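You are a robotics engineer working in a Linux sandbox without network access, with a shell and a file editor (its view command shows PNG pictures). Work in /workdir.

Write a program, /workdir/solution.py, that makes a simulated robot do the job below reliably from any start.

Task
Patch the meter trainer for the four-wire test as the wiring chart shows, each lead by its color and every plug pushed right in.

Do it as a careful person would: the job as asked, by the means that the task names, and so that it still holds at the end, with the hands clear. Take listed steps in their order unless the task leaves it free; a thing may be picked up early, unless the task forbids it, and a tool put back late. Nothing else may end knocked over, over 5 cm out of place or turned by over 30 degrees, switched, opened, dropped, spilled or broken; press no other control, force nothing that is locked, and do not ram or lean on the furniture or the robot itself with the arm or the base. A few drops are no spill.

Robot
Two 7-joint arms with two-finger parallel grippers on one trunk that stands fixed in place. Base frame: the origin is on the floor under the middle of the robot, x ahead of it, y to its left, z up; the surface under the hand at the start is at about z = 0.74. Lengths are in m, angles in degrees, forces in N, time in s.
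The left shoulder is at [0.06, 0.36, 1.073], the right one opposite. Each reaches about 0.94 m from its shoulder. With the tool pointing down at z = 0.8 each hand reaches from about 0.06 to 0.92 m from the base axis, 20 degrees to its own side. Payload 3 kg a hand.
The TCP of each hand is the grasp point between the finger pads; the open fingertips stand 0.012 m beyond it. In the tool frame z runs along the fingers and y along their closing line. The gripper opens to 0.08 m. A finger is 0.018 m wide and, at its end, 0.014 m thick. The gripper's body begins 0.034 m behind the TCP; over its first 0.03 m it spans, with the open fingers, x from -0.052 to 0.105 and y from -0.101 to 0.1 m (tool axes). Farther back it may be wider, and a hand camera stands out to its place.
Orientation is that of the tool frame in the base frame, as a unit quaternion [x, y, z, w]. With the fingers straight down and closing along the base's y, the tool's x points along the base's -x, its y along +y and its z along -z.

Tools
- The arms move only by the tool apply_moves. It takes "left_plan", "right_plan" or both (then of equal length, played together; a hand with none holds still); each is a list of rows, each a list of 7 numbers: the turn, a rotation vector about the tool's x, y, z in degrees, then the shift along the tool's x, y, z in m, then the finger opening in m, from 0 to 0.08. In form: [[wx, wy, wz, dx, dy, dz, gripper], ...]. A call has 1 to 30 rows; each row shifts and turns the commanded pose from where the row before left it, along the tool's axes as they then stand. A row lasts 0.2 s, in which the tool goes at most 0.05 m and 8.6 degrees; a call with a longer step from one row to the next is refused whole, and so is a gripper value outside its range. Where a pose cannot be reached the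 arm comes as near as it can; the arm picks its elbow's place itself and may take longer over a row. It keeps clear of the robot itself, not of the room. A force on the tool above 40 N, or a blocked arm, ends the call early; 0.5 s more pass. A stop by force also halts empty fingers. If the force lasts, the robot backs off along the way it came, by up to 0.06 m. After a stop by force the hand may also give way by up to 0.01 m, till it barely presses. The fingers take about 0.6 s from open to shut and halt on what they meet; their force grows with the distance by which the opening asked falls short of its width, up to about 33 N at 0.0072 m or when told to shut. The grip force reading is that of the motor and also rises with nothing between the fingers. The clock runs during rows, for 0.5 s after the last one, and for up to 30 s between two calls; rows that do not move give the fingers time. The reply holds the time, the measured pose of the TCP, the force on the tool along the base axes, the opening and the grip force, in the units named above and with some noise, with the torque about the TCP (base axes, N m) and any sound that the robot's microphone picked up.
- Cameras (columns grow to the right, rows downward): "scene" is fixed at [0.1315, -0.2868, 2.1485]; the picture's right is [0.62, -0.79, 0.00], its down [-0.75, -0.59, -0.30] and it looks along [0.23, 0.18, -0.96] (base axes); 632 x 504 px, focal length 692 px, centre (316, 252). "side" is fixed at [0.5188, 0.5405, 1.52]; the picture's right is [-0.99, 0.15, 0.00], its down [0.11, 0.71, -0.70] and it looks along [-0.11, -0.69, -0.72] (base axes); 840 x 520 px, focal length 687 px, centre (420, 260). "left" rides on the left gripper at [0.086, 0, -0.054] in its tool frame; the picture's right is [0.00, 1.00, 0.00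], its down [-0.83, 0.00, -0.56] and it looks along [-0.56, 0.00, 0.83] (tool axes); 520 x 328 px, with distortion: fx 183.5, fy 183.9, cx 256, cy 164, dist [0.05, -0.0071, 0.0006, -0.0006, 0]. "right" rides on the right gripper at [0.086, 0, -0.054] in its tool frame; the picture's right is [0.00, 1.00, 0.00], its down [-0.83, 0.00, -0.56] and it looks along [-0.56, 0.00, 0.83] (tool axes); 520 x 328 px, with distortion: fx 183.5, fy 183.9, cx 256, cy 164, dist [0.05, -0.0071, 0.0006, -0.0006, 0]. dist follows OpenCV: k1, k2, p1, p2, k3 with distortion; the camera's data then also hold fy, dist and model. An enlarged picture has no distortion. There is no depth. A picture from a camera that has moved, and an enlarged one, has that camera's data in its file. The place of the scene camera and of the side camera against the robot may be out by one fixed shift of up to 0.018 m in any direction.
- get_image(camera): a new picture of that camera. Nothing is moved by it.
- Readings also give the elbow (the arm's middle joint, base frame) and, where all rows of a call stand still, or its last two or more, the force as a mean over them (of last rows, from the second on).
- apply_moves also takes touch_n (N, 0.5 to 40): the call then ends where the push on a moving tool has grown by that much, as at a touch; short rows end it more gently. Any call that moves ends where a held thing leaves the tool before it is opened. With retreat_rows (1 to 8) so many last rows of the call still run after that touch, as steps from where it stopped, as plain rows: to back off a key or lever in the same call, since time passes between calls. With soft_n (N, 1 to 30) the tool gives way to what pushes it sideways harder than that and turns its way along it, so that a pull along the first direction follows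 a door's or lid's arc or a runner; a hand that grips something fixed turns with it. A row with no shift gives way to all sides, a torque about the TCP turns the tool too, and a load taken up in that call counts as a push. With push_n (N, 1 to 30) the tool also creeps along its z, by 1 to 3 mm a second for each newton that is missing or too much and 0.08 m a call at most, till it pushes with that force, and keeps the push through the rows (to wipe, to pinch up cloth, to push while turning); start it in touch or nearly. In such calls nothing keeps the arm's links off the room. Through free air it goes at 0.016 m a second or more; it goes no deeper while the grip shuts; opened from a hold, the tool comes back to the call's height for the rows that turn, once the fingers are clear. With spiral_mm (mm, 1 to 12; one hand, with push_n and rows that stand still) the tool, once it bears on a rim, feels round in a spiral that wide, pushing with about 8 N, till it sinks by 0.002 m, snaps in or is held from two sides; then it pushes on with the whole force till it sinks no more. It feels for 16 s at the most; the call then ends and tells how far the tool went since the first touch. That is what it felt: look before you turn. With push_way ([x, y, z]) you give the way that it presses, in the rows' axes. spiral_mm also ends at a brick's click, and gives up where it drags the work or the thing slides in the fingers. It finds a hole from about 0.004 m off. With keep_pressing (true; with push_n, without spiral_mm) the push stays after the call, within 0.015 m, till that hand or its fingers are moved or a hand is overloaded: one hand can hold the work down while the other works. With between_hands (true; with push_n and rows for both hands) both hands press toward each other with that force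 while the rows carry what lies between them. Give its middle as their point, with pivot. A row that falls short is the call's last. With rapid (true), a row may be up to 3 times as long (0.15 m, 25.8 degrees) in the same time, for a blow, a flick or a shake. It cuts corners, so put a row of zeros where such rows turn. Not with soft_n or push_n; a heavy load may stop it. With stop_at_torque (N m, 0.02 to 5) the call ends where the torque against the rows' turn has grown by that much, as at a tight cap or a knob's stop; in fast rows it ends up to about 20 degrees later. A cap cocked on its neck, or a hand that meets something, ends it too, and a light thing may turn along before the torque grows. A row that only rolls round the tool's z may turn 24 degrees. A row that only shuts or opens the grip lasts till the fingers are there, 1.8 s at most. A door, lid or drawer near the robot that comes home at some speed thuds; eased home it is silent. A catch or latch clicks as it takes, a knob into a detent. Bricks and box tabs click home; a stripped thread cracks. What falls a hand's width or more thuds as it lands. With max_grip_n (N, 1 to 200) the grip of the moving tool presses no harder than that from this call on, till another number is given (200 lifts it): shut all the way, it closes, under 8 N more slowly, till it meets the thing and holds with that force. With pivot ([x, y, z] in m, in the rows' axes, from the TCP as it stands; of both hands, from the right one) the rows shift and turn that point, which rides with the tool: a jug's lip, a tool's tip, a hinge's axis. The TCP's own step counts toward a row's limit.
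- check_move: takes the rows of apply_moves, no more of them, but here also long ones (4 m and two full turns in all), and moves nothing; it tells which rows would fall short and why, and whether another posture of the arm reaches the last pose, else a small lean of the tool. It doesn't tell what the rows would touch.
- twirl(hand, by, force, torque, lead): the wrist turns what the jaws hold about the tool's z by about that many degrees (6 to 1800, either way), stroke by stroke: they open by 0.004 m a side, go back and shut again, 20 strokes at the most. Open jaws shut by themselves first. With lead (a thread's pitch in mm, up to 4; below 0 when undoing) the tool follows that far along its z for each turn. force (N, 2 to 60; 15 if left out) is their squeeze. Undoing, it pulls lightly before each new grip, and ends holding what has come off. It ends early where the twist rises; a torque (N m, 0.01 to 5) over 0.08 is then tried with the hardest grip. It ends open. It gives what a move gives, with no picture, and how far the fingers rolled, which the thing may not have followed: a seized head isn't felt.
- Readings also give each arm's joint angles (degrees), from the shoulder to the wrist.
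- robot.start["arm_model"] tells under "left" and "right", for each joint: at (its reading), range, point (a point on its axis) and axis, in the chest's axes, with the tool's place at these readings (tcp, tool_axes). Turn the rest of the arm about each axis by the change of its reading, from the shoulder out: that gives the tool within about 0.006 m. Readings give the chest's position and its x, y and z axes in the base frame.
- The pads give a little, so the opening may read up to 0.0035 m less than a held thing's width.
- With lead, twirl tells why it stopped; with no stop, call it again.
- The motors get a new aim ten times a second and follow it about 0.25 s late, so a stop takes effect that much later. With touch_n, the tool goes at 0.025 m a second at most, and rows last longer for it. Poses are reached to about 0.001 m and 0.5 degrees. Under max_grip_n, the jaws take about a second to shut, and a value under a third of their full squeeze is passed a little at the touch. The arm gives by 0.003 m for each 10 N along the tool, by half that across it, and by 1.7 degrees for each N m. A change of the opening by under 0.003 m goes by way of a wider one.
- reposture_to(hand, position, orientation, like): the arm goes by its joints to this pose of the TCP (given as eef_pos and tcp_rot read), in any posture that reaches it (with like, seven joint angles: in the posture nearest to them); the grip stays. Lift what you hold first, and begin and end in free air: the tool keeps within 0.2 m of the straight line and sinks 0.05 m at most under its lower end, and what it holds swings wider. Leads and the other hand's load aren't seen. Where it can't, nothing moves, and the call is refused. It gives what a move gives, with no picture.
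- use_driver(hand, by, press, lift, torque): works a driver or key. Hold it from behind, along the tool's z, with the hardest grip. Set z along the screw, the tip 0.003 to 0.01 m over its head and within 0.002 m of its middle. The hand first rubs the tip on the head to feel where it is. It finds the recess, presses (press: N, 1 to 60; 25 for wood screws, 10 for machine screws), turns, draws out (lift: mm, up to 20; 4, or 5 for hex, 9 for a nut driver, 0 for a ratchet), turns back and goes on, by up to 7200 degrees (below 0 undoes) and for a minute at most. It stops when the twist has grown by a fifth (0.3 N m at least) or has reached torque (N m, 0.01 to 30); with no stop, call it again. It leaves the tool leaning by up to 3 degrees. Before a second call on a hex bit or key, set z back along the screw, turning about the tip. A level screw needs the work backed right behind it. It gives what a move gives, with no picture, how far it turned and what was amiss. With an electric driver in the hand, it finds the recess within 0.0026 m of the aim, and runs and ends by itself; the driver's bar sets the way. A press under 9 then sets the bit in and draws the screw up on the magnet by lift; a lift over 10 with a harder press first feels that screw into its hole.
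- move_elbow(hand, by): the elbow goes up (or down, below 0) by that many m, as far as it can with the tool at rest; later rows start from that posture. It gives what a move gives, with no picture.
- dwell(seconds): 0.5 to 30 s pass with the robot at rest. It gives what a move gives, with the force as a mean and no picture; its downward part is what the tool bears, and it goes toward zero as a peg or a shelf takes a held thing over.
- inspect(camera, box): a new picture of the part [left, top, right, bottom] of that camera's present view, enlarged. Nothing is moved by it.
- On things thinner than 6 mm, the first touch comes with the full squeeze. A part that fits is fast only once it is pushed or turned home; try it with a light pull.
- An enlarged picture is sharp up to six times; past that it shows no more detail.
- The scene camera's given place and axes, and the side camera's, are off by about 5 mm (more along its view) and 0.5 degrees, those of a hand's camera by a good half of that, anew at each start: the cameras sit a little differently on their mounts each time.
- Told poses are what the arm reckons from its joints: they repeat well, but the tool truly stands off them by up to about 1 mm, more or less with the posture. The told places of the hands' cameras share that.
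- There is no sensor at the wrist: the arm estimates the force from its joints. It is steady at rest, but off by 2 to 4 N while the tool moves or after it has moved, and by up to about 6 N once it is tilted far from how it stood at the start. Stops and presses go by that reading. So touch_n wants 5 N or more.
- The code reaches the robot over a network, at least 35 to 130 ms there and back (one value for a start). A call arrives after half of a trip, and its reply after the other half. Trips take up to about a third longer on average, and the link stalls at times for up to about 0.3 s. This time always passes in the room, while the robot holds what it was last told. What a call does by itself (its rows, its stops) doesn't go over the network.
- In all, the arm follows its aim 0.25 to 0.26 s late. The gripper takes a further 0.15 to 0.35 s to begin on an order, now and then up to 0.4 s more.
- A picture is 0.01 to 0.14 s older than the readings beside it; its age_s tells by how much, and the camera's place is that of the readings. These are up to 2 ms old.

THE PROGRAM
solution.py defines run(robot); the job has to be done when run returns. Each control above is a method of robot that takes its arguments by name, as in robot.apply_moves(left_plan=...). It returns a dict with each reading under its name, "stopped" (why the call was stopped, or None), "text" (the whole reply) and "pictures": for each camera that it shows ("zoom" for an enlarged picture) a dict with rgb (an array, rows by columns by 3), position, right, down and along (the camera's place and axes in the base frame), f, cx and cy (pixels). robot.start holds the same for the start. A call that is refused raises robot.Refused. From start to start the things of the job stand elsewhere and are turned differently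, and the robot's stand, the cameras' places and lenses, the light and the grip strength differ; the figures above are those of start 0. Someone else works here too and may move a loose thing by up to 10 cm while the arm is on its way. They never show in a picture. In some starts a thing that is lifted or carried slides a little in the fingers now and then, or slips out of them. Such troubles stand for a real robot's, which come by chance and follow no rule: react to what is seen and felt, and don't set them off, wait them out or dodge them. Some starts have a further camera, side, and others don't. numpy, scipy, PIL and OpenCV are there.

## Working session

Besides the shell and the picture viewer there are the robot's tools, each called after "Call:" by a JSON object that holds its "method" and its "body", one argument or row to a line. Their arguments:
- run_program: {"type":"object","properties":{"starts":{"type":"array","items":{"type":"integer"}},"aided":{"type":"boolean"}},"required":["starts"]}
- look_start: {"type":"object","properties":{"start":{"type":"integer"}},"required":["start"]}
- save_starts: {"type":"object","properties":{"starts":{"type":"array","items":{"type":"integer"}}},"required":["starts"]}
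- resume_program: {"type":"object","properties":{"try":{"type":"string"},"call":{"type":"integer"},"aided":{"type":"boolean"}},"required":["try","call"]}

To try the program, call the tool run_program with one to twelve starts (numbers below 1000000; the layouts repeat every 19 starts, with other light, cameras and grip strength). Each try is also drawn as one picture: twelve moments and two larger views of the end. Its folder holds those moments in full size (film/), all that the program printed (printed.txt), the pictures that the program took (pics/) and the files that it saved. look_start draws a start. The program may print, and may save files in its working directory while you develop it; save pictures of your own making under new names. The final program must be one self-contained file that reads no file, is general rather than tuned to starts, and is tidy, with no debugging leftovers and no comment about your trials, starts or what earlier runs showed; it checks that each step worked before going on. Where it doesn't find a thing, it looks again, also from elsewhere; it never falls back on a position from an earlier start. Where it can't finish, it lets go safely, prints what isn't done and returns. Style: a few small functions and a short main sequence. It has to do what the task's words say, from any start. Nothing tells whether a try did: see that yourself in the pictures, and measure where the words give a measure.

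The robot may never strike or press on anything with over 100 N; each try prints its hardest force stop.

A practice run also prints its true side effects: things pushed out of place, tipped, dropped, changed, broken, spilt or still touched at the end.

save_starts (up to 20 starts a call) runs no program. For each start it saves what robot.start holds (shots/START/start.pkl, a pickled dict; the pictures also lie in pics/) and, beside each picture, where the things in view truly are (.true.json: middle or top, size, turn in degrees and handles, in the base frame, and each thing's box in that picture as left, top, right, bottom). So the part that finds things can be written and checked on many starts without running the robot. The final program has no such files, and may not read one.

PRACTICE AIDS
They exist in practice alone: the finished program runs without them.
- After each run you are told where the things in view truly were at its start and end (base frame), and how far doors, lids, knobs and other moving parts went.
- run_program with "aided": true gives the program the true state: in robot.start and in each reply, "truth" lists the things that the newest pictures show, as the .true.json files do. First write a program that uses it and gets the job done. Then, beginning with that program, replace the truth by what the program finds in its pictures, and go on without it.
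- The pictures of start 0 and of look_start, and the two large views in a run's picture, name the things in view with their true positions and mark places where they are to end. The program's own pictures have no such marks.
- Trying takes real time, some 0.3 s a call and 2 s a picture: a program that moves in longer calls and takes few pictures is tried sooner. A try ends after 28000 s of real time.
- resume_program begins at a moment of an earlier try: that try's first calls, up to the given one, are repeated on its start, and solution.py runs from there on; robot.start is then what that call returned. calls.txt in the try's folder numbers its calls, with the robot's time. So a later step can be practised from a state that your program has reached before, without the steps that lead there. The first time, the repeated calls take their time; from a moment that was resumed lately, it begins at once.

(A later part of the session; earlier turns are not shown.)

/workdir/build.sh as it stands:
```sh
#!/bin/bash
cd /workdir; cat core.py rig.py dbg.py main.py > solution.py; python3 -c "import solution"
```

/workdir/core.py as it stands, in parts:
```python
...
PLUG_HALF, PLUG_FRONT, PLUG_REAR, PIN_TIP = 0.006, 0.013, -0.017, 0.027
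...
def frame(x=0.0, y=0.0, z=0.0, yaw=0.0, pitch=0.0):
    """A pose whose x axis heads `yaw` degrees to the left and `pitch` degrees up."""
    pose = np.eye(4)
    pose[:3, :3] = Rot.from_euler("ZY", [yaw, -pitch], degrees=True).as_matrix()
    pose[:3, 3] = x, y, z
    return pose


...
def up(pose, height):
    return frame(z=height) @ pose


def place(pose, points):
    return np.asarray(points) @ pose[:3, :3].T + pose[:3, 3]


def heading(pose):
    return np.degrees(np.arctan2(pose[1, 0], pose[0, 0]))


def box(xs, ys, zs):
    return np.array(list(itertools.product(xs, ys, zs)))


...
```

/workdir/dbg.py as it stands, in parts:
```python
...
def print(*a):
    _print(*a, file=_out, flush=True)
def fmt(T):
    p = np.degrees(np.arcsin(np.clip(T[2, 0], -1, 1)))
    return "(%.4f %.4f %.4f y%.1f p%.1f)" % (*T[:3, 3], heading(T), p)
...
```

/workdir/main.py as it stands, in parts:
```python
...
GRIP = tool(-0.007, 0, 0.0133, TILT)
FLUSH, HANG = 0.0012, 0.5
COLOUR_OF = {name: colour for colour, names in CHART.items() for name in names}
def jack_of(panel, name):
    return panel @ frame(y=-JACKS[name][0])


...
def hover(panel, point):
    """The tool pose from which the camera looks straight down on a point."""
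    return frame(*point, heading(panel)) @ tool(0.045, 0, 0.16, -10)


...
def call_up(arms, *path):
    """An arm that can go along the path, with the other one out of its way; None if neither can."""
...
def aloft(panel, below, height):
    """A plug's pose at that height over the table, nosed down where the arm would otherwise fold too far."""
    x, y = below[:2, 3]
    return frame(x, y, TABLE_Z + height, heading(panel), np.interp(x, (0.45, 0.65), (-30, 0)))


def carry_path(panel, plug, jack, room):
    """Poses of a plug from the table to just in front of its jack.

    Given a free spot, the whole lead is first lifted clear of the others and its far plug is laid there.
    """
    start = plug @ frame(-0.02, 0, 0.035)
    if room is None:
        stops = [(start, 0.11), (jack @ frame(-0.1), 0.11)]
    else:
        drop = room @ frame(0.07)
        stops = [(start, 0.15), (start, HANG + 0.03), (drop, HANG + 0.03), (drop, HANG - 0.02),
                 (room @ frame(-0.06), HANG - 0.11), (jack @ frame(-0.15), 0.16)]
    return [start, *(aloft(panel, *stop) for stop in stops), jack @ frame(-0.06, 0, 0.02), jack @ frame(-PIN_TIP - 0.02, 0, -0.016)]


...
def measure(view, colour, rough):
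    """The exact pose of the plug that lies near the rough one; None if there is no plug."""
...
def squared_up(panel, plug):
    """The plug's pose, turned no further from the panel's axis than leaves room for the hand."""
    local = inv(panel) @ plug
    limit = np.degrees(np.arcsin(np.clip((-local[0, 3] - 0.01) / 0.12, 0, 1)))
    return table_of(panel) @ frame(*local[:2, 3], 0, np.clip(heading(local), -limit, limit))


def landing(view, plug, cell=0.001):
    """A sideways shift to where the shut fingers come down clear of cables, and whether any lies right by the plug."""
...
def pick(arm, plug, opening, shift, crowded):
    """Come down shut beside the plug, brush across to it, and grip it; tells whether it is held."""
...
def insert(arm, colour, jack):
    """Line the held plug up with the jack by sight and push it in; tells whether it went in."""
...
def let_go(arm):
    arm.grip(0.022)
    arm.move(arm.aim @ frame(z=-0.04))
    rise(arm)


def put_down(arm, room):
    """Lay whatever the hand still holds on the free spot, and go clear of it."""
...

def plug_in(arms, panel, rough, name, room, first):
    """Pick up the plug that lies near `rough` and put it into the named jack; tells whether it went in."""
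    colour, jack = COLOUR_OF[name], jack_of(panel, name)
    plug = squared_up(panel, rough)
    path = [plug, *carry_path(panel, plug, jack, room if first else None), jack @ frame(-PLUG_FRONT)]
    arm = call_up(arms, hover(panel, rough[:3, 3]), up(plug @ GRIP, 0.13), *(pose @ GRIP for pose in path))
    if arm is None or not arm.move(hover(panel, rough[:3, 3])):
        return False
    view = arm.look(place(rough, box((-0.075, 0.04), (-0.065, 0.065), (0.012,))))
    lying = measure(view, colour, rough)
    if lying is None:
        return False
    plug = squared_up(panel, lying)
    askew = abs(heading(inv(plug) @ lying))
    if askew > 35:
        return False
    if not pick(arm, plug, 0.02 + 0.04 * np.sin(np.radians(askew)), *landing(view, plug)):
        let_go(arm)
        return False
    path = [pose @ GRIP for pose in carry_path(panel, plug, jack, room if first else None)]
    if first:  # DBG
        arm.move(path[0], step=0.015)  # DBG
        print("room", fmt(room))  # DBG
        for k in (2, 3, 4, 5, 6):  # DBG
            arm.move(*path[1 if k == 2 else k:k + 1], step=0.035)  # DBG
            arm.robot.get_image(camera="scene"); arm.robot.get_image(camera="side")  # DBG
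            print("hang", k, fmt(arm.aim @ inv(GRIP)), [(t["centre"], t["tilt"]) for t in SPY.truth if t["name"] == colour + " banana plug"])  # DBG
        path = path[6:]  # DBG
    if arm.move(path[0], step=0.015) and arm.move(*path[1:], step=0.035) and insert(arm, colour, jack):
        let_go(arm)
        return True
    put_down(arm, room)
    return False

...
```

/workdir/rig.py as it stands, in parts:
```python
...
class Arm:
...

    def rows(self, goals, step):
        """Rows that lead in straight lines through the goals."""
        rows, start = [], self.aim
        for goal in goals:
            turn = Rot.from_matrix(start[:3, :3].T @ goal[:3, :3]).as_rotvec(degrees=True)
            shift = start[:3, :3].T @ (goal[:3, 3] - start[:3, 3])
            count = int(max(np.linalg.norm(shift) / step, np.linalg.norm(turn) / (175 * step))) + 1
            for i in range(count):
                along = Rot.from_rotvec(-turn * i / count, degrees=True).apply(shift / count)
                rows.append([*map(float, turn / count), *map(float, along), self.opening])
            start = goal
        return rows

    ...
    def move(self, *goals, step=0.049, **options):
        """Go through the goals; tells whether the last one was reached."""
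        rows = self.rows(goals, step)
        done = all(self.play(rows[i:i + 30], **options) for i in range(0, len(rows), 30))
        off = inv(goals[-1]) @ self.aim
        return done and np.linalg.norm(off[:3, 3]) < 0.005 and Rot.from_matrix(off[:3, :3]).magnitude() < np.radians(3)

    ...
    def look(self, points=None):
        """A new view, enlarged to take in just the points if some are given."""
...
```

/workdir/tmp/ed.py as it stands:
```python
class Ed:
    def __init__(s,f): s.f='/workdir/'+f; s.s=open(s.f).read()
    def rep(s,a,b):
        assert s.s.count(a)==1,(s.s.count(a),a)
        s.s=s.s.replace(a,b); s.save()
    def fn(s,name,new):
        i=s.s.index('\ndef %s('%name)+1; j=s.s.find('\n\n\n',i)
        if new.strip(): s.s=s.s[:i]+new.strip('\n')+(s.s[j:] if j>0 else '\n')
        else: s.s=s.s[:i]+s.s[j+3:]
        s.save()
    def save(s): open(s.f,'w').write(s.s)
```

```bash
cd /workdir; sed -i "s/print(\"landing\", \[round(float(1000 \* shift)), round(float(100 \* taken\[np.abs(y) < 0.016\].mean()))\])/print(\"landing [%d\/%d]\" % (round(1000 * shift), 100 * taken[np.abs(y) < 0.016].mean()))/" main.py; python3 dig.py 019_start38; grep -E "^(hang|room|-----)" runs/019_start38/dbg.txt | head -32 | cut -c1-150
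```

```text
== 019_start38
panel (0.5654 0.1203 0.7795 y-0.1 p0.0) 1.1 0.81
panel (0.5652 0.1205 0.7795 y-0.0 p0.0) 0.64
#15 red + (0) y-0.0 ~ REP ~ fit0.79 L0,,0 w11.0 held[2.5 1.4 p0.1]0.62 snap d14.8 seat0.1/0.64 OK
#59 red A (0) y-10.0 fit0.77 L5,,6 T8
#74 red A (1) y-10.0 cable0.9/0.018 DRAW w2.4
#88 red A (0) y10.0 fit0.78 L-10,,11 w11.0 held[0.9 0.0 p-3.1]0.35 snap d11.3 seat1.5/0.65 w11.0 T22 d12.4 STOP#115 d12.1 seat0.2/0.64 OK
#122 blu S+ (0) y20.0 fit0.79 L10,,4 w11.0 held[0.5 0.8 p-5.9]0.71 T22 d1.2 snap d14.6 seat0.7/0.75 OK
#162 blu V (0) y-120.0 fit0.77 L-10,,10 w11.0 held[1.2 0.3 p-2.0]0.46 snap d11.4 seat0.7/0.73 OK
#186 gre S- (0) y20.0 fit0.78 L0,,0 w11.0 held[1.8 0.8 p-0.5]0.71 snap d16.4 seat-0.1/0.75 OK
#224 gre COM (0) y-100.0 ~ REP ~ ~ REP ~
#237 gre COM (1) y-100.0 cable1.0/0.003 DRAW ~ REP ~ ~ REP ~
#254 gre COM (2) y-100.0 ~ REP ~ ~ REP ~
#267 gre COM (3) y-100.0 cable1.0/0.001 DRAW ~ REP ~ ~ REP ~
#283 CHECK seat-2.5/0.07 seat-0.0/0.64 seat0.1/0.62 seat0.0/0.0 seat-0.0/0.0 seat-2.5/0.07 seat0.6/0.75 seat-0.3/0.76 seat0.5/0.73 seat-0.0/0.0
#314 yel COM (0) y10.0 fit0.77 L0,,0 w11.0 held[1.3 -0.8 p0.1]0.71 snap d15.2 seat0.1/0.66 OK
#352 yel I+ (0) y-40.0 fit0.77 L0,,1 w11.0 held[1.3 -0.4 p-0.8]0.62 snap d14.0 seat0.1/0.68 OK
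#375 bla - (0) y20.0 fit0.81 L-5,,1 w11.0 held[1.0 0.2 p-0.5]0.46 snap d14.4 seat0.1/0.65 OK
#413 bla I- (0) y-80.0 fit0.79 L-10,,2 w11.0 held[0.5 0.3 p4.5]0.4 snap d13.8 seat-0.2/0.6 OK
#435 gre COM (4) y-100.0 ~ REP ~ ~ REP ~
#447 gre COM (5) y-100.0 cable1.0/0.008 DRAW ~ REP ~ w2.2
#470 gre COM (0) y-10.0 ~ REP ~ ~ REP fit0.76 L0,,0 w11.0 held[2.5 0.8 p0.2]0.75 snap d16.7 seat-0.1/0.73 OK
#500 CHECK seat0.1/0.66 seat0.1/0.61 seat0.2/0.65 seat-0.0/0.69 seat0.2/0.62 seat-0.0/0.64 seat0.7/0.74 seat-0.1/0.75 seat0.7/0.76 seat-0.1/0.75
END 10
----- 0 red SUPPLY + (0.4320 -0.2220 0.7460 y-0.0 p-0.0) 0
room (0.4911 -0.0415 0.7460 y-0.0 p-0.0)
hang 2 (0.4098 -0.2227 1.2702 y-0.1 p-29.5) [([0.412, -0.223, 1.27], 62), ([0.408, -0.272, 0.891], 13)]
hang 3 (0.5624 -0.0423 1.2699 y-0.2 p-13.4) [([0.564, -0.043, 1.271], 78), ([0.478, -0.052, 0.871], 1)]
hang 4 (0.5609 -0.0418 1.2201 y-0.0 p-13.6) [([0.562, -0.043, 1.221], 78), ([0.476, -0.119, 0.831], 11)]
hang 5 (0.4314 -0.0404 1.1292 y0.2 p-29.9) [([0.433, -0.041, 1.129], 61), ([0.433, -0.058, 0.766], 21)]
hang 6 (0.4155 0.0344 0.9002 y-0.4 p-29.9) [([0.418, 0.033, 0.9], 61), ([0.431, -0.041, 0.748], 90)]
----- 0 red AMMETER A (0.4336 -0.0360 0.7460 y-10.0 p-0.0) 0
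----- 1 red AMMETER A (0.4321 -0.0375 0.7460 y-10.0 p-0.0) 1
----- 2 red AMMETER A (0.4936 -0.0600 0.7460 y10.0 p0.0) 0
----- 2 blue RESISTOR S+ (0.5399 -0.4620 0.7460 y20.0 p0.0) 0
room (0.4630 -0.3435 0.7460 y-0.0 p-0.0)
hang 2 (0.5279 -0.4574 1.2688 y0.2 p-18.5) [([0.42, -0.486, 0.88], 7), ([0.528, -0.458, 1.27], 73)]
hang 3 (0.5329 -0.3441 1.2695 y-0.1 p-17.5) [([0.444, -0.429, 0.885], 14), ([0.533, -0.344, 1.27], 74)]
hang 4 (0.5328 -0.3426 1.2201 y-0.1 p-17.4) [([0.487, -0.266, 0.834], 11), ([0.533, -0.344, 1.221], 74)]
hang 5 (0.4027 -0.3446 1.1298 y-0.1 p-30.1) [([0.309, -0.338, 0.766], 14), ([0.403, -0.345, 1.131], 61)]
hang 6 (0.4148 -0.2170 0.9006 y-0.1 p-30.1) [([0.278, -0.35, 0.746], 90), ([0.415, -0.218, 0.902], 61)]
----- 2 blue VOLTMETER V (0.2850 -0.3524 0.7460 y-120.0 p-0.0) 0
----- 2 green RESISTOR S- (0.4801 -0.1530 0.7460 y20.0 p0.0) 0
room (0.4630 -0.3975 0.7460 y-0.0 p-0.0)
hang 2 (0.4618 -0.1592 1.2700 y0.2 p-28.1) [([0.342, -0.197, 0.896], 12), ([0.463, -0.16, 1.27], 62)]
hang 3 (0.5335 -0.3984 1.2691 y-0.3 p-17.5) [([0.534, -0.539, 0.912], 26), ([0.534, -0.399, 1.269], 72)]
hang 4 (0.5326 -0.3962 1.2209 y0.4 p-17.6) [([0.425, -0.304, 0.842], 19), ([0.533, -0.397, 1.22], 72)]
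hang 5 (0.4032 -0.3974 1.1292 y-0.3 p-30.1) [([0.289, -0.392, 0.766], 19), ([0.403, -0.398, 1.129], 60)]
hang 6 (0.4153 -0.2605 0.9011 y0.1 p-30.1) [([0.292, -0.377, 0.746], 90), ([0.415, -0.261, 0.9], 60)]
----- 2 green VOLTMETER COM (0.3030 -0.3749 0.7460 y-100.0 p-0.0) 0
----- 3 green VOLTMETER COM (0.3030 -0.3764 0.7460 y-100.0 p-0.0) 1
----- 4 green VOLTMETER COM (0.3030 -0.3764 0.7460 y-100.0 p-0.0) 2
----- 5 green VOLTMETER COM (0.3030 -0.3764 0.7460 y-100.0 p-0.0) 3
----- 6 yellow AMMETER COM (0.4352 0.1275 0.7460 y10.0 p0.0) 0
room (0.4711 -0.1595 0.7460 y-0.0 p-0.0)
hang 2 (0.4141 0.1271 1.2698 y0.1 p-29.9) [([0.414, 0.127, 1.269], 61), ([0.418, 0.084, 0.892], 14)]
```

```bash
cd /workdir; PYTHONPATH=tmp python3 - <<'E'
from ed import Ed
r=Ed('rig.py')
r.rep('''    def rows(self, goals, step):
        """Rows that lead in straight lines through the goals."""
        rows, start = [], self.aim
        for goal in goals:''','''    def rows(self, goals, steps):
        """Rows that lead in straight lines through the goals, with one step length for all or one for each."""
        rows, start = [], self.aim
        for goal, step in zip(goals, np.broadcast_to(steps, len(goals))):''')
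m=Ed('main.py')
m.fn('carry_path','''
def carry_path(panel, start, jack, room):
    """Poses of a plug from its start to just in front of the jack, each with the step length on the way to it.

    Given a free spot, the whole lead is first lifted clear of the others and its far plug is laid there without a swing.
    """
    if room is None:
        stops = [(start, 0.11, 0.035), (jack @ frame(-0.1), 0.11, 0.035)]
    else:
        drop = room @ frame(0.09)
        stops = [(start, 0.15, 0.035), (start, HANG - 0.06, 0.03), (start, HANG + 0.06, 0.008), (drop, HANG + 0.06, 0.01),
                 (drop, HANG - 0.005, 0.01), (room @ frame(-0.03), HANG - 0.1, 0.015), (jack @ frame(-0.14), 0.16, 0.03)]
    return [(start, 0.015), *((aloft(panel, below, height), step) for below, height, step in stops),
            (jack @ frame(-0.06, 0, 0.02), 0.035), (jack @ frame(-PIN_TIP - 0.02, 0, -0.016), 0.02)]


def carry(arm, panel, start, name, room):
    """Take the held plug to the named jack and put it in; tells whether it went in."""
    poses, steps = zip(*carry_path(panel, start, jack_of(panel, name), room))
    if room is not None and HANGLOG:  # DBG
        print("room", fmt(room))  # DBG
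        for a, b in ((0, 4), (4, 5), (5, 6), (6, 7), (7, 8)):  # DBG
            arm.move(*(pose @ GRIP for pose in poses[a:b]), step=steps[a:b])  # DBG
            arm.robot.get_image(camera="scene"); arm.robot.get_image(camera="side")  # DBG
            print("hang", b, fmt(arm.aim @ inv(GRIP)), [(t["centre"], t["tilt"]) for t in SPY.truth if t["name"] == COLOUR_OF[name] + " banana plug" and t["centre"][2] < arm.aim[2, 3] - 0.05])  # DBG
        poses, steps = poses[8:], steps[8:]  # DBG
    return arm.move(*(pose @ GRIP for pose in poses), step=steps) and insert(arm, COLOUR_OF[name], jack_of(panel, name))
''')
m.rep("FLUSH, HANG = 0.0012, 0.5","FLUSH, HANG = 0.0012, 0.425\nHANGLOG = True  # DBG")
m.fn('plug_in','''
def plug_in(arms, panel, rough, name, room, first):
    """Pick up the plug that lies near `rough` and put it into the named jack; tells whether it went in."""
    colour, jack = COLOUR_OF[name], jack_of(panel, name)
    plug = squared_up(panel, rough)
    path = [plug, *(pose for pose, _ in carry_path(panel, plug @ LIFT, jack, room if first else None)), jack @ frame(-PLUG_FRONT)]
    arm = call_up(arms, hover(panel, rough[:3, 3]), up(plug @ GRIP, 0.13), *(pose @ GRIP for pose in path))
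    if arm is None or not arm.move(hover(panel, rough[:3, 3])):
        return False
    view = arm.look(place(rough, box((-0.075, 0.04), (-0.065, 0.065), (0.012,))))
    lying = measure(view, colour, rough)
    if lying is None:
        return False
    plug = squared_up(panel, lying)
    askew = abs(heading(inv(plug) @ lying))
    if askew > 35:
        return False
    if not pick(arm, plug, 0.02 + 0.04 * np.sin(np.radians(askew)), *landing(view, plug)):
        let_go(arm)
        return False
    if carry(arm, panel, plug @ LIFT, name, room if first else None):
        let_go(arm)
        return True
    put_down(arm, room)
    return False
''')
m.rep("FLUSH, HANG","LIFT = frame(-0.02, 0, 0.035)\nFLUSH, HANG")
E
./build.sh
```

```text
(no output)
```

Call:
{"method": "run_program", "body": {
  "starts": [38,48],
  "aided": true
}}

```text
start 38: the program ran to its end; ended at 523 s after 389 calls; force stops 0; side effects: none; picture: runs/020_start38/film.png
truly, at the start (base frame, m): black patch lead middle [0.296, -0.057, 0.742]; black banana plug middle [0.411, -0.001, 0.746], turned -78.0 degrees; black banana plug middle [0.424, -0.059, 0.746], turned -78.0 degrees; red patch lead middle [0.319, -0.266, 0.744]; red banana plug middle [0.433, -0.222, 0.746], turned -86.0 degrees; red banana plug middle [0.45, -0.276, 0.746], turned -81.0 degrees; yellow patch lead middle [0.32, 0.078, 0.742]; yellow banana plug middle [0.436, 0.131, 0.746], turned -79.0 degrees; yellow banana plug middle [0.447, 0.072, 0.746], turned -79.0 degrees; blue patch lead middle [0.422, -0.488, 0.742]; blue banana plug middle [0.519, -0.405, 0.746], turned -63.0 degrees; blue banana plug middle [0.546, -0.459, 0.746], turned -63.0 degrees; green patch lead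 middle [0.369, -0.175, 0.744]; green banana plug middle [0.479, -0.108, 0.746], turned -70.0 degrees; green banana plug middle [0.495, -0.165, 0.746], turned -77.0 degrees; wiring chart middle [0.85, -0.182, 0.921], turned -103.0 degrees
truly, at the end (base frame, m): black patch lead middle [0.454, -0.048, 0.761]; black banana plug middle [0.552, -0.171, 0.78], turned -85.0 degrees; black banana plug middle [0.552, 0.078, 0.78], turned -90.0 degrees; red patch lead middle [0.434, 0.007, 0.754]; red banana plug middle [0.552, 0.036, 0.78], turned -90.0 degrees; red banana plug middle [0.552, -0.021, 0.78], turned -90.0 degrees; yellow patch lead middle [0.44, -0.102, 0.756]; yellow banana plug middle [0.552, -0.127, 0.78], turned -90.0 degrees; yellow banana plug middle [0.552, -0.064, 0.78], turned -90.0 degrees; blue patch lead middle [0.434, -0.261, 0.754]; blue banana plug middle [0.552, -0.215, 0.78], turned -90.0 degrees; blue banana plug middle [0.552, -0.321, 0.78], turned -90.0 degrees; green patch lead middle [0.434, -0.307, 0.757]; green banana plug middle [0.552, -0.364, 0.78], turned 90.0 degrees; green banana plug middle [0.552, -0.259, 0.78], turned 90.0 degrees; feeder deck middle [0.63, 0.595, 0.759], turned -90.0 degrees

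start 48: the program ran to its end; ended at 663 s after 472 calls; force stops 0; side effects: none; picture: runs/020_start48/film.png
truly, at the start (base frame, m): black patch lead middle [0.5, -0.057, 0.743]; black banana plug middle [0.599, 0.029, 0.746], turned -61.0 degrees; black banana plug middle [0.62, -0.026, 0.746], turned -62.0 degrees; red patch lead middle [0.522, -0.317, 0.742]; red banana plug middle [0.631, -0.25, 0.746], turned -72.0 degrees; red banana plug middle [0.65, -0.307, 0.746], turned -72.0 degrees; yellow patch lead middle [0.534, 0.179, 0.742]; yellow banana plug middle [0.655, 0.137, 0.746], turned -123.0 degrees; yellow banana plug middle [0.623, 0.087, 0.746], turned -123.0 degrees; blue patch lead middle [0.557, -0.486, 0.742]; blue banana plug middle [0.644, -0.392, 0.746], turned -57.0 degrees; blue banana plug middle [0.677, -0.443, 0.746], turned -57.0 degrees; green patch lead middle [0.49, -0.138, 0.743]; green banana plug middle [0.597, -0.078, 0.746], turned -75.0 degrees; green banana plug middle [0.621, -0.128, 0.746], turned -74.0 degrees
truly, at the end (base frame, m): black patch lead middle [0.605, -0.047, 0.758]; black banana plug middle [0.701, -0.171, 0.78], turned -90.0 degrees; black banana plug middle [0.702, 0.078, 0.78], turned -71.0 degrees; red patch lead middle [0.589, 0.018, 0.756]; red banana plug middle [0.702, -0.021, 0.78], turned -90.0 degrees; red banana plug middle [0.702, 0.036, 0.78], turned -90.0 degrees; yellow patch lead middle [0.581, -0.103, 0.762]; yellow banana plug middle [0.702, -0.127, 0.78], turned 90.0 degrees; yellow banana plug middle [0.702, -0.064, 0.78], turned 90.0 degrees; blue patch lead middle [0.583, -0.272, 0.754]; blue banana plug middle [0.702, -0.215, 0.78], turned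 -90.0 degrees; blue banana plug middle [0.702, -0.321, 0.78], turned -90.0 degrees; green patch lead middle [0.593, -0.305, 0.766]; green banana plug middle [0.702, -0.364, 0.78], turned 94.0 degrees; green banana plug middle [0.702, -0.259, 0.78], turned -90.0 degrees; feeder deck middle [0.78, 0.595, 0.759], turned -90.0 degrees
```

```bash
cd /workdir; python3 dig.py 020_start38 020_start48 | grep -v ^panel; for r in 38 48; do grep -E "^(hang [5678]|room|-----)" runs/020_start$r/dbg.txt | awk '/^room/{printf "\nroom %s %s:",$2,$3;f=1} /^hang/{sub(/.*p-?[0-9.]*\) /,""); printf " %s",$0} /^-----/{if(f)printf " -> %s %s %s",$6,$7,$9; f=0}' | tr -d '[]()'; done
```

```text
== 020_start38
#15 red + (0) y-0.0 fit0.79 L0/0 w11.0 held[1.9 -0.2 p-0.8]0.69 snap d15.2 seat0.1/0.65 OK
#53 red A (0) y-20.0 fit0.78 L0/0 w11.0 held[1.4 0.3 p-0.6]0.75 snap d15.5 seat0.1/0.65 OK
#74 blu S+ (0) y30.0 ~ REP ~ fit0.78 L0/0 w11.0 held[1.8 0.2 p-0.5]0.71 snap d15.1 seat0.4/0.72 OK
#116 blu V (0) y-30.0 ~ REP ~ fit0.78 L0/0 w11.0 held[2.4 0.6 p-0.9]0.81 snap d15.1 seat0.5/0.73 OK
#143 gre S- (0) y30.0 fit0.78 L0/0 w11.0 held[2.4 -0.6 p-0.5]0.73 snap d16.4 seat-0.4/0.75 OK
#180 gre COM (0) y-20.0 ~ REP ~ fit0.78 L0/0
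#197 gre COM (1) y-20.0 cable1.0/0.003 DRAW ~ REP ~ w1.8
#218 gre COM (0) y-10.0 fit0.78 L0/0 w11.0 held[1.9 -0.3 p-0.3]0.81 snap d16.2 seat-0.4/0.75 OK
#239 bla - (0) y10.0 fit0.83 L0/0 w11.0 held[0.9 -0.3 p-0.2]0.4 snap d13.6 seat0.0/0.59 OK
#277 bla I- (0) y-40.0 fit0.81 L0/0 w11.0 held[0.5 0.3 p1.4]0.44 snap d13.8 seat-0.2/0.66 OK
#298 yel I+ (0) y10.0 fit0.78 L0/0 w11.0 held[1.0 -0.3 p0.1]0.6 snap d14.8 seat-0.4/0.74 OK
#336 yel COM (0) y60.0 fit0.78 L0/0 w11.0 held[1.8 -0.2 p-2.6]0.48 snap d14.2 seat0.2/0.65 OK
#356 CHECK seat0.1/0.62 seat0.0/0.64 seat-0.0/0.64 seat-0.2/0.73 seat-0.2/0.69 seat-0.1/0.6 seat0.4/0.72 seat-0.3/0.73 seat0.4/0.75 seat-0.3/0.75
END 10
== 020_start48
#15 bla I- (0) y29.8 fit0.8 L0/0 w11.4 held[0.9 1.5 p5.4]0.38 T22 d1.3 d3.2 held[0.6 -1.2 p1.5]0.33 T22 d6.8 d7.8 seat12.7/0.17
#58 bla I- (0) y49.8 fit0.68 L-10/7 w11.6 held[0.6 -0.3 p0.6]0.29 T22 d13.1 snap d15.4 seat0.3/0.62 OK
#96 bla - (0) y59.8 fit0.8 L-10/2 w11.2 held[0.5 0.4 p2.2]0.42 snap d13.6 seat0.0/0.53 OK
#117 red + (0) y19.8 fit0.79 L0/0 w11.2 held[0.9 0.2 p2.0]0.54 snap d13.8 seat0.1/0.62 OK
#155 red A (0) y-50.2 fit0.78 L0/0 w11.2 held[1.5 1.0 p-2.2]0.54 snap d13.5 seat0.2/0.61 OK
#176 blu S+ (0) y29.8 fit0.79 L0/0 w11.4 held[1.9 -0.5 p1.0]0.62 snap d14.9 seat0.4/0.7 OK
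#213 blu V (0) y-40.2 fit0.78 L0/0 w11.2 held[2.5 0.9 p-1.3]0.75 snap d15.3 seat0.5/0.73 OK
#234 gre S- (0) y-40.2 fit0.79 L10/5 T8
#248 gre S- (0) y-70.2 fit0.77 L-10/16 w13.2
#263 gre S- (1) y-30.2 cable1.0/0.039 DRAW w2.8
#277 gre S- (0) y-10.2 fit0.72 L0/0 w11.4 held[0.4 0.3 p-0.5]0.29 snap d13.8 seat-0.4/0.75 OK
#314 gre COM (0) y-40.2 fit0.78 L0/0 w11.2 held[2.0 0.1 p-0.3]0.67 snap d17.3 seat-0.4/0.73 OK
#335 yel I+ (0) y-30.2 ~ REP ~ fit0.79 L0/0 w11.2 held[0.7 0.1 p1.3]0.35 T22 d-0.2 d1.4 held[0.6 -0.9 p1.6]0.42 T22 d3.0 d5.8 seat7.2/0.17
#384 yel I+ (0) y-0.2 fit0.75 L0/0 w11.4 held[0.5 -0.4 p-0.3]0.27 snap d13.0 seat-0.4/0.73 OK
#421 yel COM (0) y-0.2 fit0.76 L0/0 w11.2 held[2.1 0.7 p-2.2]0.71 snap d15.4 seat-0.3/0.72 OK
#440 CHECK seat0.3/0.49 seat0.1/0.61 seat0.1/0.61 seat-0.2/0.7 seat-0.5/0.75 seat0.5/0.62 seat0.4/0.73 seat-0.3/0.75 seat0.6/0.74 seat-0.4/0.74
END 10

room 0.4912 -0.0418: 0.467, -0.101, 0.834, 11 0.494, -0.073, 0.766, 13 0.471, -0.066, 0.754, 62 0.471, -0.061, 0.747, 88 -> 0.4742 -0.0543 y-20.0
room 0.4631 -0.3458: 0.463, -0.394, 0.833, 6 0.477, -0.373, 0.767, 6 0.454, -0.367, 0.754, 62 0.451, -0.36, 0.746, 90 -> 0.4546 -0.3483 y-30.0
room 0.4651 -0.3978: 0.467, -0.333, 0.836, 13 0.482, -0.378, 0.767, 9 0.459, -0.38, 0.754, 62 0.455, -0.374, 0.746, 90 -> 0.4591 -0.3618 y-20.0
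room 0.4652 -0.1278: 0.427, -0.094, 0.834, 16 0.463, -0.105, 0.766, 19 0.443, -0.113, 0.751, 68 0.445, -0.098, 0.746, 90 -> 0.4442 -0.0963 y-40.0
room 0.4852 -0.0778: 0.463, -0.019, 0.832, 12 0.488, -0.055, 0.766, 15 0.461, -0.054, 0.753, 63 0.457, -0.054, 0.746, 90 -> 0.4562 -0.0483 y60.0
room 0.6139 0.0157: 0.59, -0.001, 0.818, 7 0.612, 0.011, 0.766, 13 0.589, 0.008, 0.754, 62 0.586, 0.005, 0.749, 83 -> 0.5919 -0.0047 y49.8
room 0.6339 0.0157: 0.601, -0.012, 0.832, 4 0.632, -0.005, 0.766, 12 0.61, -0.004, 0.748, 82 0.61, -0.003, 0.746, 89 -> 0.6099 -0.0048 y59.8
room 0.6438 -0.0284: 0.648, -0.082, 0.82, 10 0.656, -0.048, 0.766, 18 0.632, -0.054, 0.754, 62 0.628, -0.052, 0.746, 90 -> 0.6277 -0.0558 y-50.2
room 0.6110 -0.3363: 0.599, -0.379, 0.821, 7 0.615, -0.359, 0.766, 13 0.592, -0.357, 0.753, 63 0.59, -0.35, 0.746, 90 -> 0.5955 -0.3407 y-40.2
room 0.6009 -0.3763: 0.594, -0.38, 0.821, 5 0.609, -0.368, 0.767, 2 0.585, -0.368, 0.752, 66 0.586, -0.362, 0.746, 90 -> 0.5819 -0.3587 y-40.2
room 0.6278 -0.0503: 0.625, 0.017, 0.817, 11 0.64, -0.004, 0.766, 14 0.635, 0.01, 0.753, 64 0.635, 0.01, 0.753, 64 -> 0.6741 -0.1265 y-0.2
room 0.6257 -0.0563: 0.626, -0.072, 0.821, 8 0.639, -0.056, 0.767, 7 0.613, -0.059, 0.754, 62 0.611, -0.063, 0.747, 84 -> 0.6157 -0.0648 y-0.2
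```

```bash
cd /workdir && ls && wc -l core.py rig.py main.py dbg.py && cat core.py
```

```text
build.sh
core.py
dbg.py
dig.py
lib0.py
main.py
mont.py
pics
pr.sh
rig.py
runs
shots
show.py
solution.py
start0
tmp
vis.py
  321 core.py
   83 rig.py
  419 main.py
   40 dbg.py
  863 total
"""Patch the meter trainer for the four-wire test, plug by plug, guided by the hand cameras."""
import functools
import itertools

import cv2
import numpy as np
from numpy.linalg import inv
from scipy.optimize import least_squares
from scipy.spatial.transform import Rotation as Rot

# The panel's jacks from left to right: distance from the first one, and the ring's colour.
JACKS = {
    "SUPPLY GND": (0.0, "green"), "SUPPLY -": (0.0430, "black"), "SUPPLY +": (0.0853, "red"),
    "AMMETER A": (0.1427, "red"), "AMMETER COM": (0.1858, "black"),
    "RESISTOR I+": (0.2491, "red"), "RESISTOR I-": (0.2934, "black"),
    "RESISTOR S+": (0.3375, "red"), "RESISTOR S-": (0.3815, "black"),
    "VOLTMETER V": (0.4440, "red"), "VOLTMETER COM": (0.4870, "black"),
}
CHART = {
    "black": ("SUPPLY -", "RESISTOR I-"),
    "red": ("SUPPLY +", "AMMETER A"),
    "yellow": ("AMMETER COM", "RESISTOR I+"),
    "blue": ("RESISTOR S+", "VOLTMETER V"),
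    "green": ("RESISTOR S-", "VOLTMETER COM"),
}
HANDS = {"left": 1, "right": -1}
TABLE_Z, JACK_HEIGHT, RING_RADIUS, RIM_RADIUS = 0.74, 0.0395, 0.0095, 0.0025
PLUG_HALF, PLUG_FRONT, PLUG_REAR, PIN_TIP = 0.006, 0.013, -0.017, 0.027
TILT = 30
SEAT_SPREAD = np.array([0.003, 0.003, 0.005, 1e-4, 1e-4, 0.005])


# ---------------------------------------------------------------- geometry

def frame(x=0.0, y=0.0, z=0.0, yaw=0.0, pitch=0.0):
    """A pose whose x axis heads `yaw` degrees to the left and `pitch` degrees up."""
    pose = np.eye(4)
    pose[:3, :3] = Rot.from_euler("ZY", [yaw, -pitch], degrees=True).as_matrix()
    pose[:3, 3] = x, y, z
    return pose


def tool(x=0.0, y=0.0, z=0.0, tilt=0.0):
    """A tool pose with the fingers down and `tilt` degrees forward, and the camera behind them."""
    return frame(x, y, z, pitch=tilt) @ np.diag([-1.0, 1, -1, 1])


def up(pose, height):
    return frame(z=height) @ pose


def place(pose, points):
    return np.asarray(points) @ pose[:3, :3].T + pose[:3, 3]


def heading(pose):
    return np.degrees(np.arctan2(pose[1, 0], pose[0, 0]))


def box(xs, ys, zs):
    return np.array(list(itertools.product(xs, ys, zs)))


def ring(radius, count=32):
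    a = np.linspace(0, 2 * np.pi, count, endpoint=False)
    return radius * np.stack([0 * a, np.cos(a), np.sin(a)], 1)


def rounded_body(r=0.003):
    corners = box((PLUG_REAR + r, PLUG_FRONT - r), (r - PLUG_HALF, PLUG_HALF - r), (r - PLUG_HALF, PLUG_HALF - r))
    ways = box(*[(0, 1, 2)] * 3)[1:]
    ways = ways / np.linalg.norm(ways, axis=1, keepdims=True)
    return np.vstack([c + r * ways * np.sign(c) for c in corners])


BODY = rounded_body()
SLEEVE = np.vstack([ring(0.0046, 12) + [PLUG_REAR, 0, 0], ring(0.0028, 12) + [-0.027, 0, 0]])
PAD = np.array([(-8.4, 0, -5.7), (-8.4, 7.8, -5.7), (9, 0, -5.7), (9, 9, -5.7), (9, 0, 9), (9, 8.7, 9), (8.3, 0, 10.8),
                (8.3, 7.5, 10.8), (6.5, 0, 11.5), (6.5, 7.5, 11.5), (-8.4, 0, 9), (-5.9, 0, 11.5)]) / 1000


# ---------------------------------------------------------------- pictures

class View:
    """A hand camera's picture; `seat` is how far the camera truly sits from its told place."""

    def __init__(self, pic, seat=np.zeros(6)):
        self.pic, self.rgb = pic, pic["rgb"].astype(np.float32)
        self.told = np.eye(4)
        self.told[:3] = np.column_stack([pic[k] for k in ("right", "down", "along", "position")])
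        self.tint = functools.cache(self.tint)
        self.reseat(seat)

    def reseat(self, seat):
        self.at = place(self.told, seat[:3])
        self.axes = self.told[:3, :3] @ Rot.from_rotvec(seat[3:]).as_matrix()
        return self

    def pixels(self, points):
        pic, c = self.pic, (points - self.at) @ self.axes
        x, y = np.moveaxis(c[..., :2] / np.maximum(c[..., 2:], 1e-3), -1, 0)
        k1, k2, p1, p2 = pic.get("dist", np.zeros(4))[:4]
        r = np.minimum(x * x + y * y, 4.0)
        k = 1 + k1 * r + k2 * r * r
        u = x * k + 2 * p1 * x * y + p2 * (r + 2 * x * x)
        v = y * k + 2 * p2 * x * y + p1 * (r + 2 * y * y)
        return np.stack([pic["cx"] + pic["f"] * u, pic["cy"] + pic.get("fy", pic["f"]) * v], -1) - 0.5

    def tint(self, colour):
        """How much each pixel is of that colour, from 0 to 1."""
        r, g, b = np.moveaxis(self.rgb + 6, -1, 0)
        top = self.rgb.max(2) + 6
        ratio, low, high = {
            "red": lambda: (r / np.maximum(g, b), 1.45, 2.2),
            "yellow": lambda: (np.minimum(r, g) / b, 1.4, 2.4),
            "green": lambda: (g / np.maximum(r, b), 1.0, 1.6),
            "blue": lambda: (b / np.maximum(r, g), 1.0, 1.4),
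            "black": lambda: (-np.maximum(top, 2.5 * (top - self.rgb.min(2))) / np.percentile(top, 65), -0.8, -0.42),
        }[colour]()
        return np.clip((ratio - low) / (high - low), 0, 1.7 if colour == "black" else 1).astype(np.float32)

    def erase(self, colour, points):
        """Blank the tint within the outline of the points."""
        cv2.fillConvexPoly(self.tint(colour), cv2.convexHull(np.rint(self.pixels(points)).astype(np.int32)), 0)


def sample(image, pixels):
    """The image at a 2-d array of pixels; NaN outside of it."""
    return cv2.remap(image, np.clip(pixels, -9, 9999).astype(np.float32), None, cv2.INTER_LINEAR,
                     borderValue=(np.nan,) * 3)


def outline(pixels, count):
    """Evenly spread points on the convex outline of some pixels, and the outward normals there."""
    hull = cv2.convexHull(pixels.astype(np.float32))[:, 0].astype(float)
    side = np.roll(hull, -1, 0) - hull
    length = np.linalg.norm(side, axis=1)
    ends = np.cumsum(length)
    s = (np.arange(count) + 0.5) / count * ends[-1]
    i = np.searchsorted(ends, s)
    way = side[i] / length[i, None]
    return hull[i] + way * (s - ends[i] + length[i])[:, None], way[:, ::-1] * [1, -1]


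def edges(tint, pixels, reach, count):
    """Where the tint drops near the outline of the pixels: outward normals, and distances along them."""
    on, normal = outline(pixels, count)
    steps = np.arange(-reach - 2, reach + 2.1, 0.5)
    line = on[:, None] + steps[:, None] * normal[:, None]
    profile = sum(sample(tint, line + k * normal[:, None, ::-1] * [1, -1]) for k in (-1, 0, 1)) / 3
    drop = np.nan_to_num(profile[:, :-6] - profile[:, 6:])
    best = 1 + np.argmax((drop * (1 - 0.5 * (steps[3:-3] / (reach + 1)) ** 2))[:, 1:-1], 1)
    window = np.take_along_axis(drop, np.clip(best[:, None] + np.arange(-3, 4), 0, drop.shape[1] - 1), 1)
    weight = np.maximum(window - 0.5 * window[:, 3:4], 0) + 1e-9
    offset = steps[best + 3] + 0.5 * weight @ np.arange(-3, 4) / weight.sum(1)
    clear = window[:, 3] > 0.2
    return normal[clear], (np.sum(on * normal, 1) + offset)[clear]


def fit_outlines(parts, guess, spread, reaches, count=48):
    """Fit x so that the convex parts(x), pairs of a tint and pixels, lie on the edges of their tints.

    Returns x and the share of the outlines that lies on an edge.
    """
    x = guess = np.array(guess, float)
    spread = np.array(spread, float)

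    def misses(x):
        return np.concatenate([(pixels @ normal.T).max(0) - far for (_, pixels), (normal, far) in zip(parts(x), found)])

    def residuals(x):
        miss = misses(x)
        return np.r_[miss / (1 + (miss / max(0.8, reach / 4)) ** 2) ** 0.4, (x - guess) / spread]

    for reach in reaches:
        found = [edges(tint, pixels, reach, count) for tint, pixels in parts(x)]
        x = least_squares(residuals, x, x_scale=spread, max_nfev=20).x
    return x, np.sum(np.abs(misses(x)) < 1.3) / (count * len(found))


def plan_view(views, colour, grid):
    """The tint at each point of a grid, as a mean over the views that show it."""
    seen = np.array([sample(view.tint(colour), view.pixels(grid)) for view in views])
    return np.nansum(seen, 0) / np.maximum(np.isfinite(seen).sum(0), 1)


def grid_of(pose, xs, ys, cell):
    x, y = np.meshgrid(np.arange(*xs, cell), np.arange(*ys, cell), indexing="ij")
    return place(pose, np.stack([x, y, 0 * x], -1))


def match(pattern, yaws, cell):
    """For each cell, the best score of a turned pattern of (map, x, y, weight) and the yaw that gives it."""
    best, best_yaw = -np.inf, 0
    for yaw in yaws:
        shifts = np.rint(place(frame(yaw=yaw), [(x, y, 0) for _, x, y, _ in pattern])[:, :2] / cell).astype(int)
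        score = sum(weight * np.roll(plan, -shift, (0, 1)) for (plan, _, _, weight), shift in zip(pattern, shifts))
        best, best_yaw = np.maximum(best, score), np.where(score > best, yaw, best_yaw)
    return best, best_yaw


def seat_camera(pic, mount, opening):
    """How far the camera sits from its told place, from where it shows the two finger pads."""
    view = View(pic)
    dark = view.tint("black")
    pads = [place(view.told @ mount, (PAD + [0, opening / 2, 0]) * [1, side, 1]) for side in (1, -1)]

    def parts(seat):
        return [(dark, view.reseat(seat).pixels(pad)) for pad in pads]

    guesses = [(0, y, z, 0, 0, 0) for y in (-0.003, 0.003) for z in (-0.004, 0.004)]
    return max((fit_outlines(parts, g, SEAT_SPREAD, (20, 10, 5, 3)) for g in guesses), key=lambda fit: fit[1])


def spot_panel(views, cell=0.0025):
    """The rough pose of the panel: its origin at the first jack, x into it. Also how well the rings match."""
    grid = grid_of(frame(z=TABLE_Z + JACK_HEIGHT), (0.3, 1.1), (-0.9, 0.9), cell)
    plans = {c: cv2.blur(plan_view(views, c, grid), (3, 3)) for c in ("red", "black", "green")}
    pattern = [(plans[c], 0, -s + dy, w / len(JACKS)) for s, c in JACKS.values()
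               for dy, w in ((0, 1), (0.02, -0.5), (-0.02, -0.5))]
    score, yaws = match(pattern, np.arange(-40, 40.1, 1), cell)
    best = np.unravel_index(score.argmax(), score.shape)
    return frame(*grid[best], yaws[best]), score[best]


def fit_panel(views, panel, spread, reaches):
    """The pose of the panel, fitted to the rings that the views show."""
    rings = []
    for view in views:
        tints = {c: view.tint(c) for c in ("red", "black", "green")}
        for s, colour in JACKS.values():
            points = ring(RING_RADIUS) - [0, s, 0]
            if np.isfinite(sample(tints[colour], view.pixels(place(panel, points))[None])).mean() > 0.4:
                rings.append((view, tints[colour], points))
    if not rings:
        return panel, 0.0
    middle = np.mean([points.mean(0) for _, _, points in rings], 0)

    def pose(x):
        return panel @ frame(*middle) @ frame(*x) @ frame(*-middle)

    def parts(x):
        moved = pose(x)
        return [(tint, view.pixels(place(moved, points))) for view, tint, points in rings]

    x, share = fit_outlines(parts, np.zeros(4), spread, reaches, 24)
    return pose(x), share


def spot_jack(view, jack, cell=0.0002):
    """The pose of an empty jack, from its bright metal rim near where it is expected; None if that isn't seen."""
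    grid = grid_of(jack @ frame(pitch=90), (-0.009, 0.009), (-0.009, 0.009), cell)
    patch = np.nan_to_num(sample(view.rgb.min(2), view.pixels(grid)))
    radius = cell * np.hypot(*np.mgrid[-18:19, -18:19])
    rim = np.exp(-((radius - RIM_RADIUS) / 0.0004) ** 2).astype(np.float32)
    score = cv2.matchTemplate(patch, rim, cv2.TM_CCOEFF_NORMED)
    best = np.unravel_index(score.argmax(), score.shape)
    return frame(*grid[best[0] + 18, best[1] + 18], heading(jack)), score[best]


def spot_plugs(views, colour, patch, xs, ys, cell):
    """Scores and rough poses of what looks like a loose plug of that colour on a patch of table, the best first."""
    rim = round(0.05 / cell)
    grid = grid_of(patch, *np.add([xs, ys], [-0.05, 0.05]), cell)
    plan = np.clip(2.5 * plan_view(views, colour, grid + [0, 0, 0.002]) - 0.85, 0, 1)
    near = cv2.dilate(plan, np.ones((2 * round(0.003 / cell) + 1,) * 2))
    body = [(plan, x, y, 1 / 18) for x in np.linspace(-0.015, 0.011, 6) for y in (-0.004, 0, 0.004)]
    flanks = [(plan, x, y, -1 / 18) for x in np.linspace(-0.014, 0.010, 6) for y in (-0.011, 0.011)]
    front = [(plan, 0.018, 0, -0.1)] + [(near, x, 0, -0.12) for x in (0.023, 0.029, 0.036)]
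    tail = [(plan, -0.022, 0, 0.1)] + [(near, x, 0, 0.07) for x in (-0.032, -0.04, -0.048)]
    waist = [(plan, x, y, -0.05) for x in (-0.027, -0.034, -0.042) for y in (-0.005, 0.005)]
    score, yaws = match(body + flanks + front + tail + waist, range(-180, 180, 10), cell)
    grid, score, yaws = (a[rim:-rim, rim:-rim] for a in (grid, score, yaws))
    found = []
    while score.max() > 0.55 and len(found) < 5:
        best = np.unravel_index(score.argmax(), score.shape)
        found.append((score[best], frame(*grid[best], heading(patch) + yaws[best])))
        for along in np.arange(-0.03, 0.021, 0.005):
            score[np.linalg.norm(grid - place(found[-1][1], (along, 0, 0)), axis=2) < 0.009] = 0
    return found


def clutter(views, grid, colours=CHART):
    """How much each point of the grid is taken up by leads of these colours."""
    return np.clip(2.5 * np.max([plan_view(views, c, grid) for c in colours], 0) - 0.85, 0, 1)


def spot_room(views, colours, table, y, cell=0.002):
    """How crowded the freest spot for a plug near y is, and its pose, facing the panel."""
    grid = grid_of(table, (-0.26, -0.01), (-0.68, 0.12), cell)
    taken = cv2.GaussianBlur(clutter(views, grid, colours).astype(np.float32), (0, 0), 0.022 / cell)
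    xs, ys, _ = np.moveaxis(place(inv(table), grid), -1, 0)
    cost = taken + 3 * (ys - y) ** 2 + 4 * (xs + 0.1) ** 2 + (np.abs(xs + 0.135) > 0.065) + (np.abs(ys + 0.3) > 0.33)
    return cost.min(), frame(*grid[np.unravel_index(cost.argmin(), cost.shape)], heading(table))


def spot_cable(view, colour, table, near, cell=0.001):
    """The pose of a stretch of that cable close to `near` that the fingers can take on its own; None if there is none."""
    grid = grid_of(frame(*near, heading(table)), (-0.12, 0.12), (-0.12, 0.12), cell)
    own, any_lead = clutter([view], grid, [colour]), clutter([view], grid)
    line = [(own, x, 0, 1 / 7) for x in np.linspace(-0.012, 0.012, 7)]
    room = [(any_lead, x, side * y, -1 / 15) for x in (-0.009, 0, 0.009) for side in (1, -1)
            for y in np.linspace(0.006, 0.026, 6)]
    score, yaws = match(line + room, range(-90, 90, 10), cell)
    depth = -place(inv(table), grid)[..., 0]
    score[(depth < 0.055 + 0.08 * np.abs(np.sin(np.radians(yaws)))) | (depth > 0.3)] = 0
    far = np.linalg.norm(grid - near, axis=2)
    best = np.unravel_index(np.where((score > 0.3) & (far < 0.09), score - 10 * far, -9).argmax(), far.shape)
    print("cable", round(float(score[best]), 2), round(far[best], 3), yaws[best])  # DBG
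    return frame(*grid[best], heading(table) + yaws[best]) if score[best] > 0.3 and far[best] < 0.09 else None


def fit_plug(view, colour, plug, spread, reaches, shapes=(BODY, SLEEVE)):
    """The pose of a plug, fitted to its outline; spread is for x, y, z, yaw and pitch."""
    tint = view.tint(colour)

    def parts(x):
        return [(tint, view.pixels(place(plug @ frame(*x), shape))) for shape in shapes]

    x, share = fit_outlines(parts, np.zeros(5), spread, reaches)
    return plug @ frame(*x), share
```

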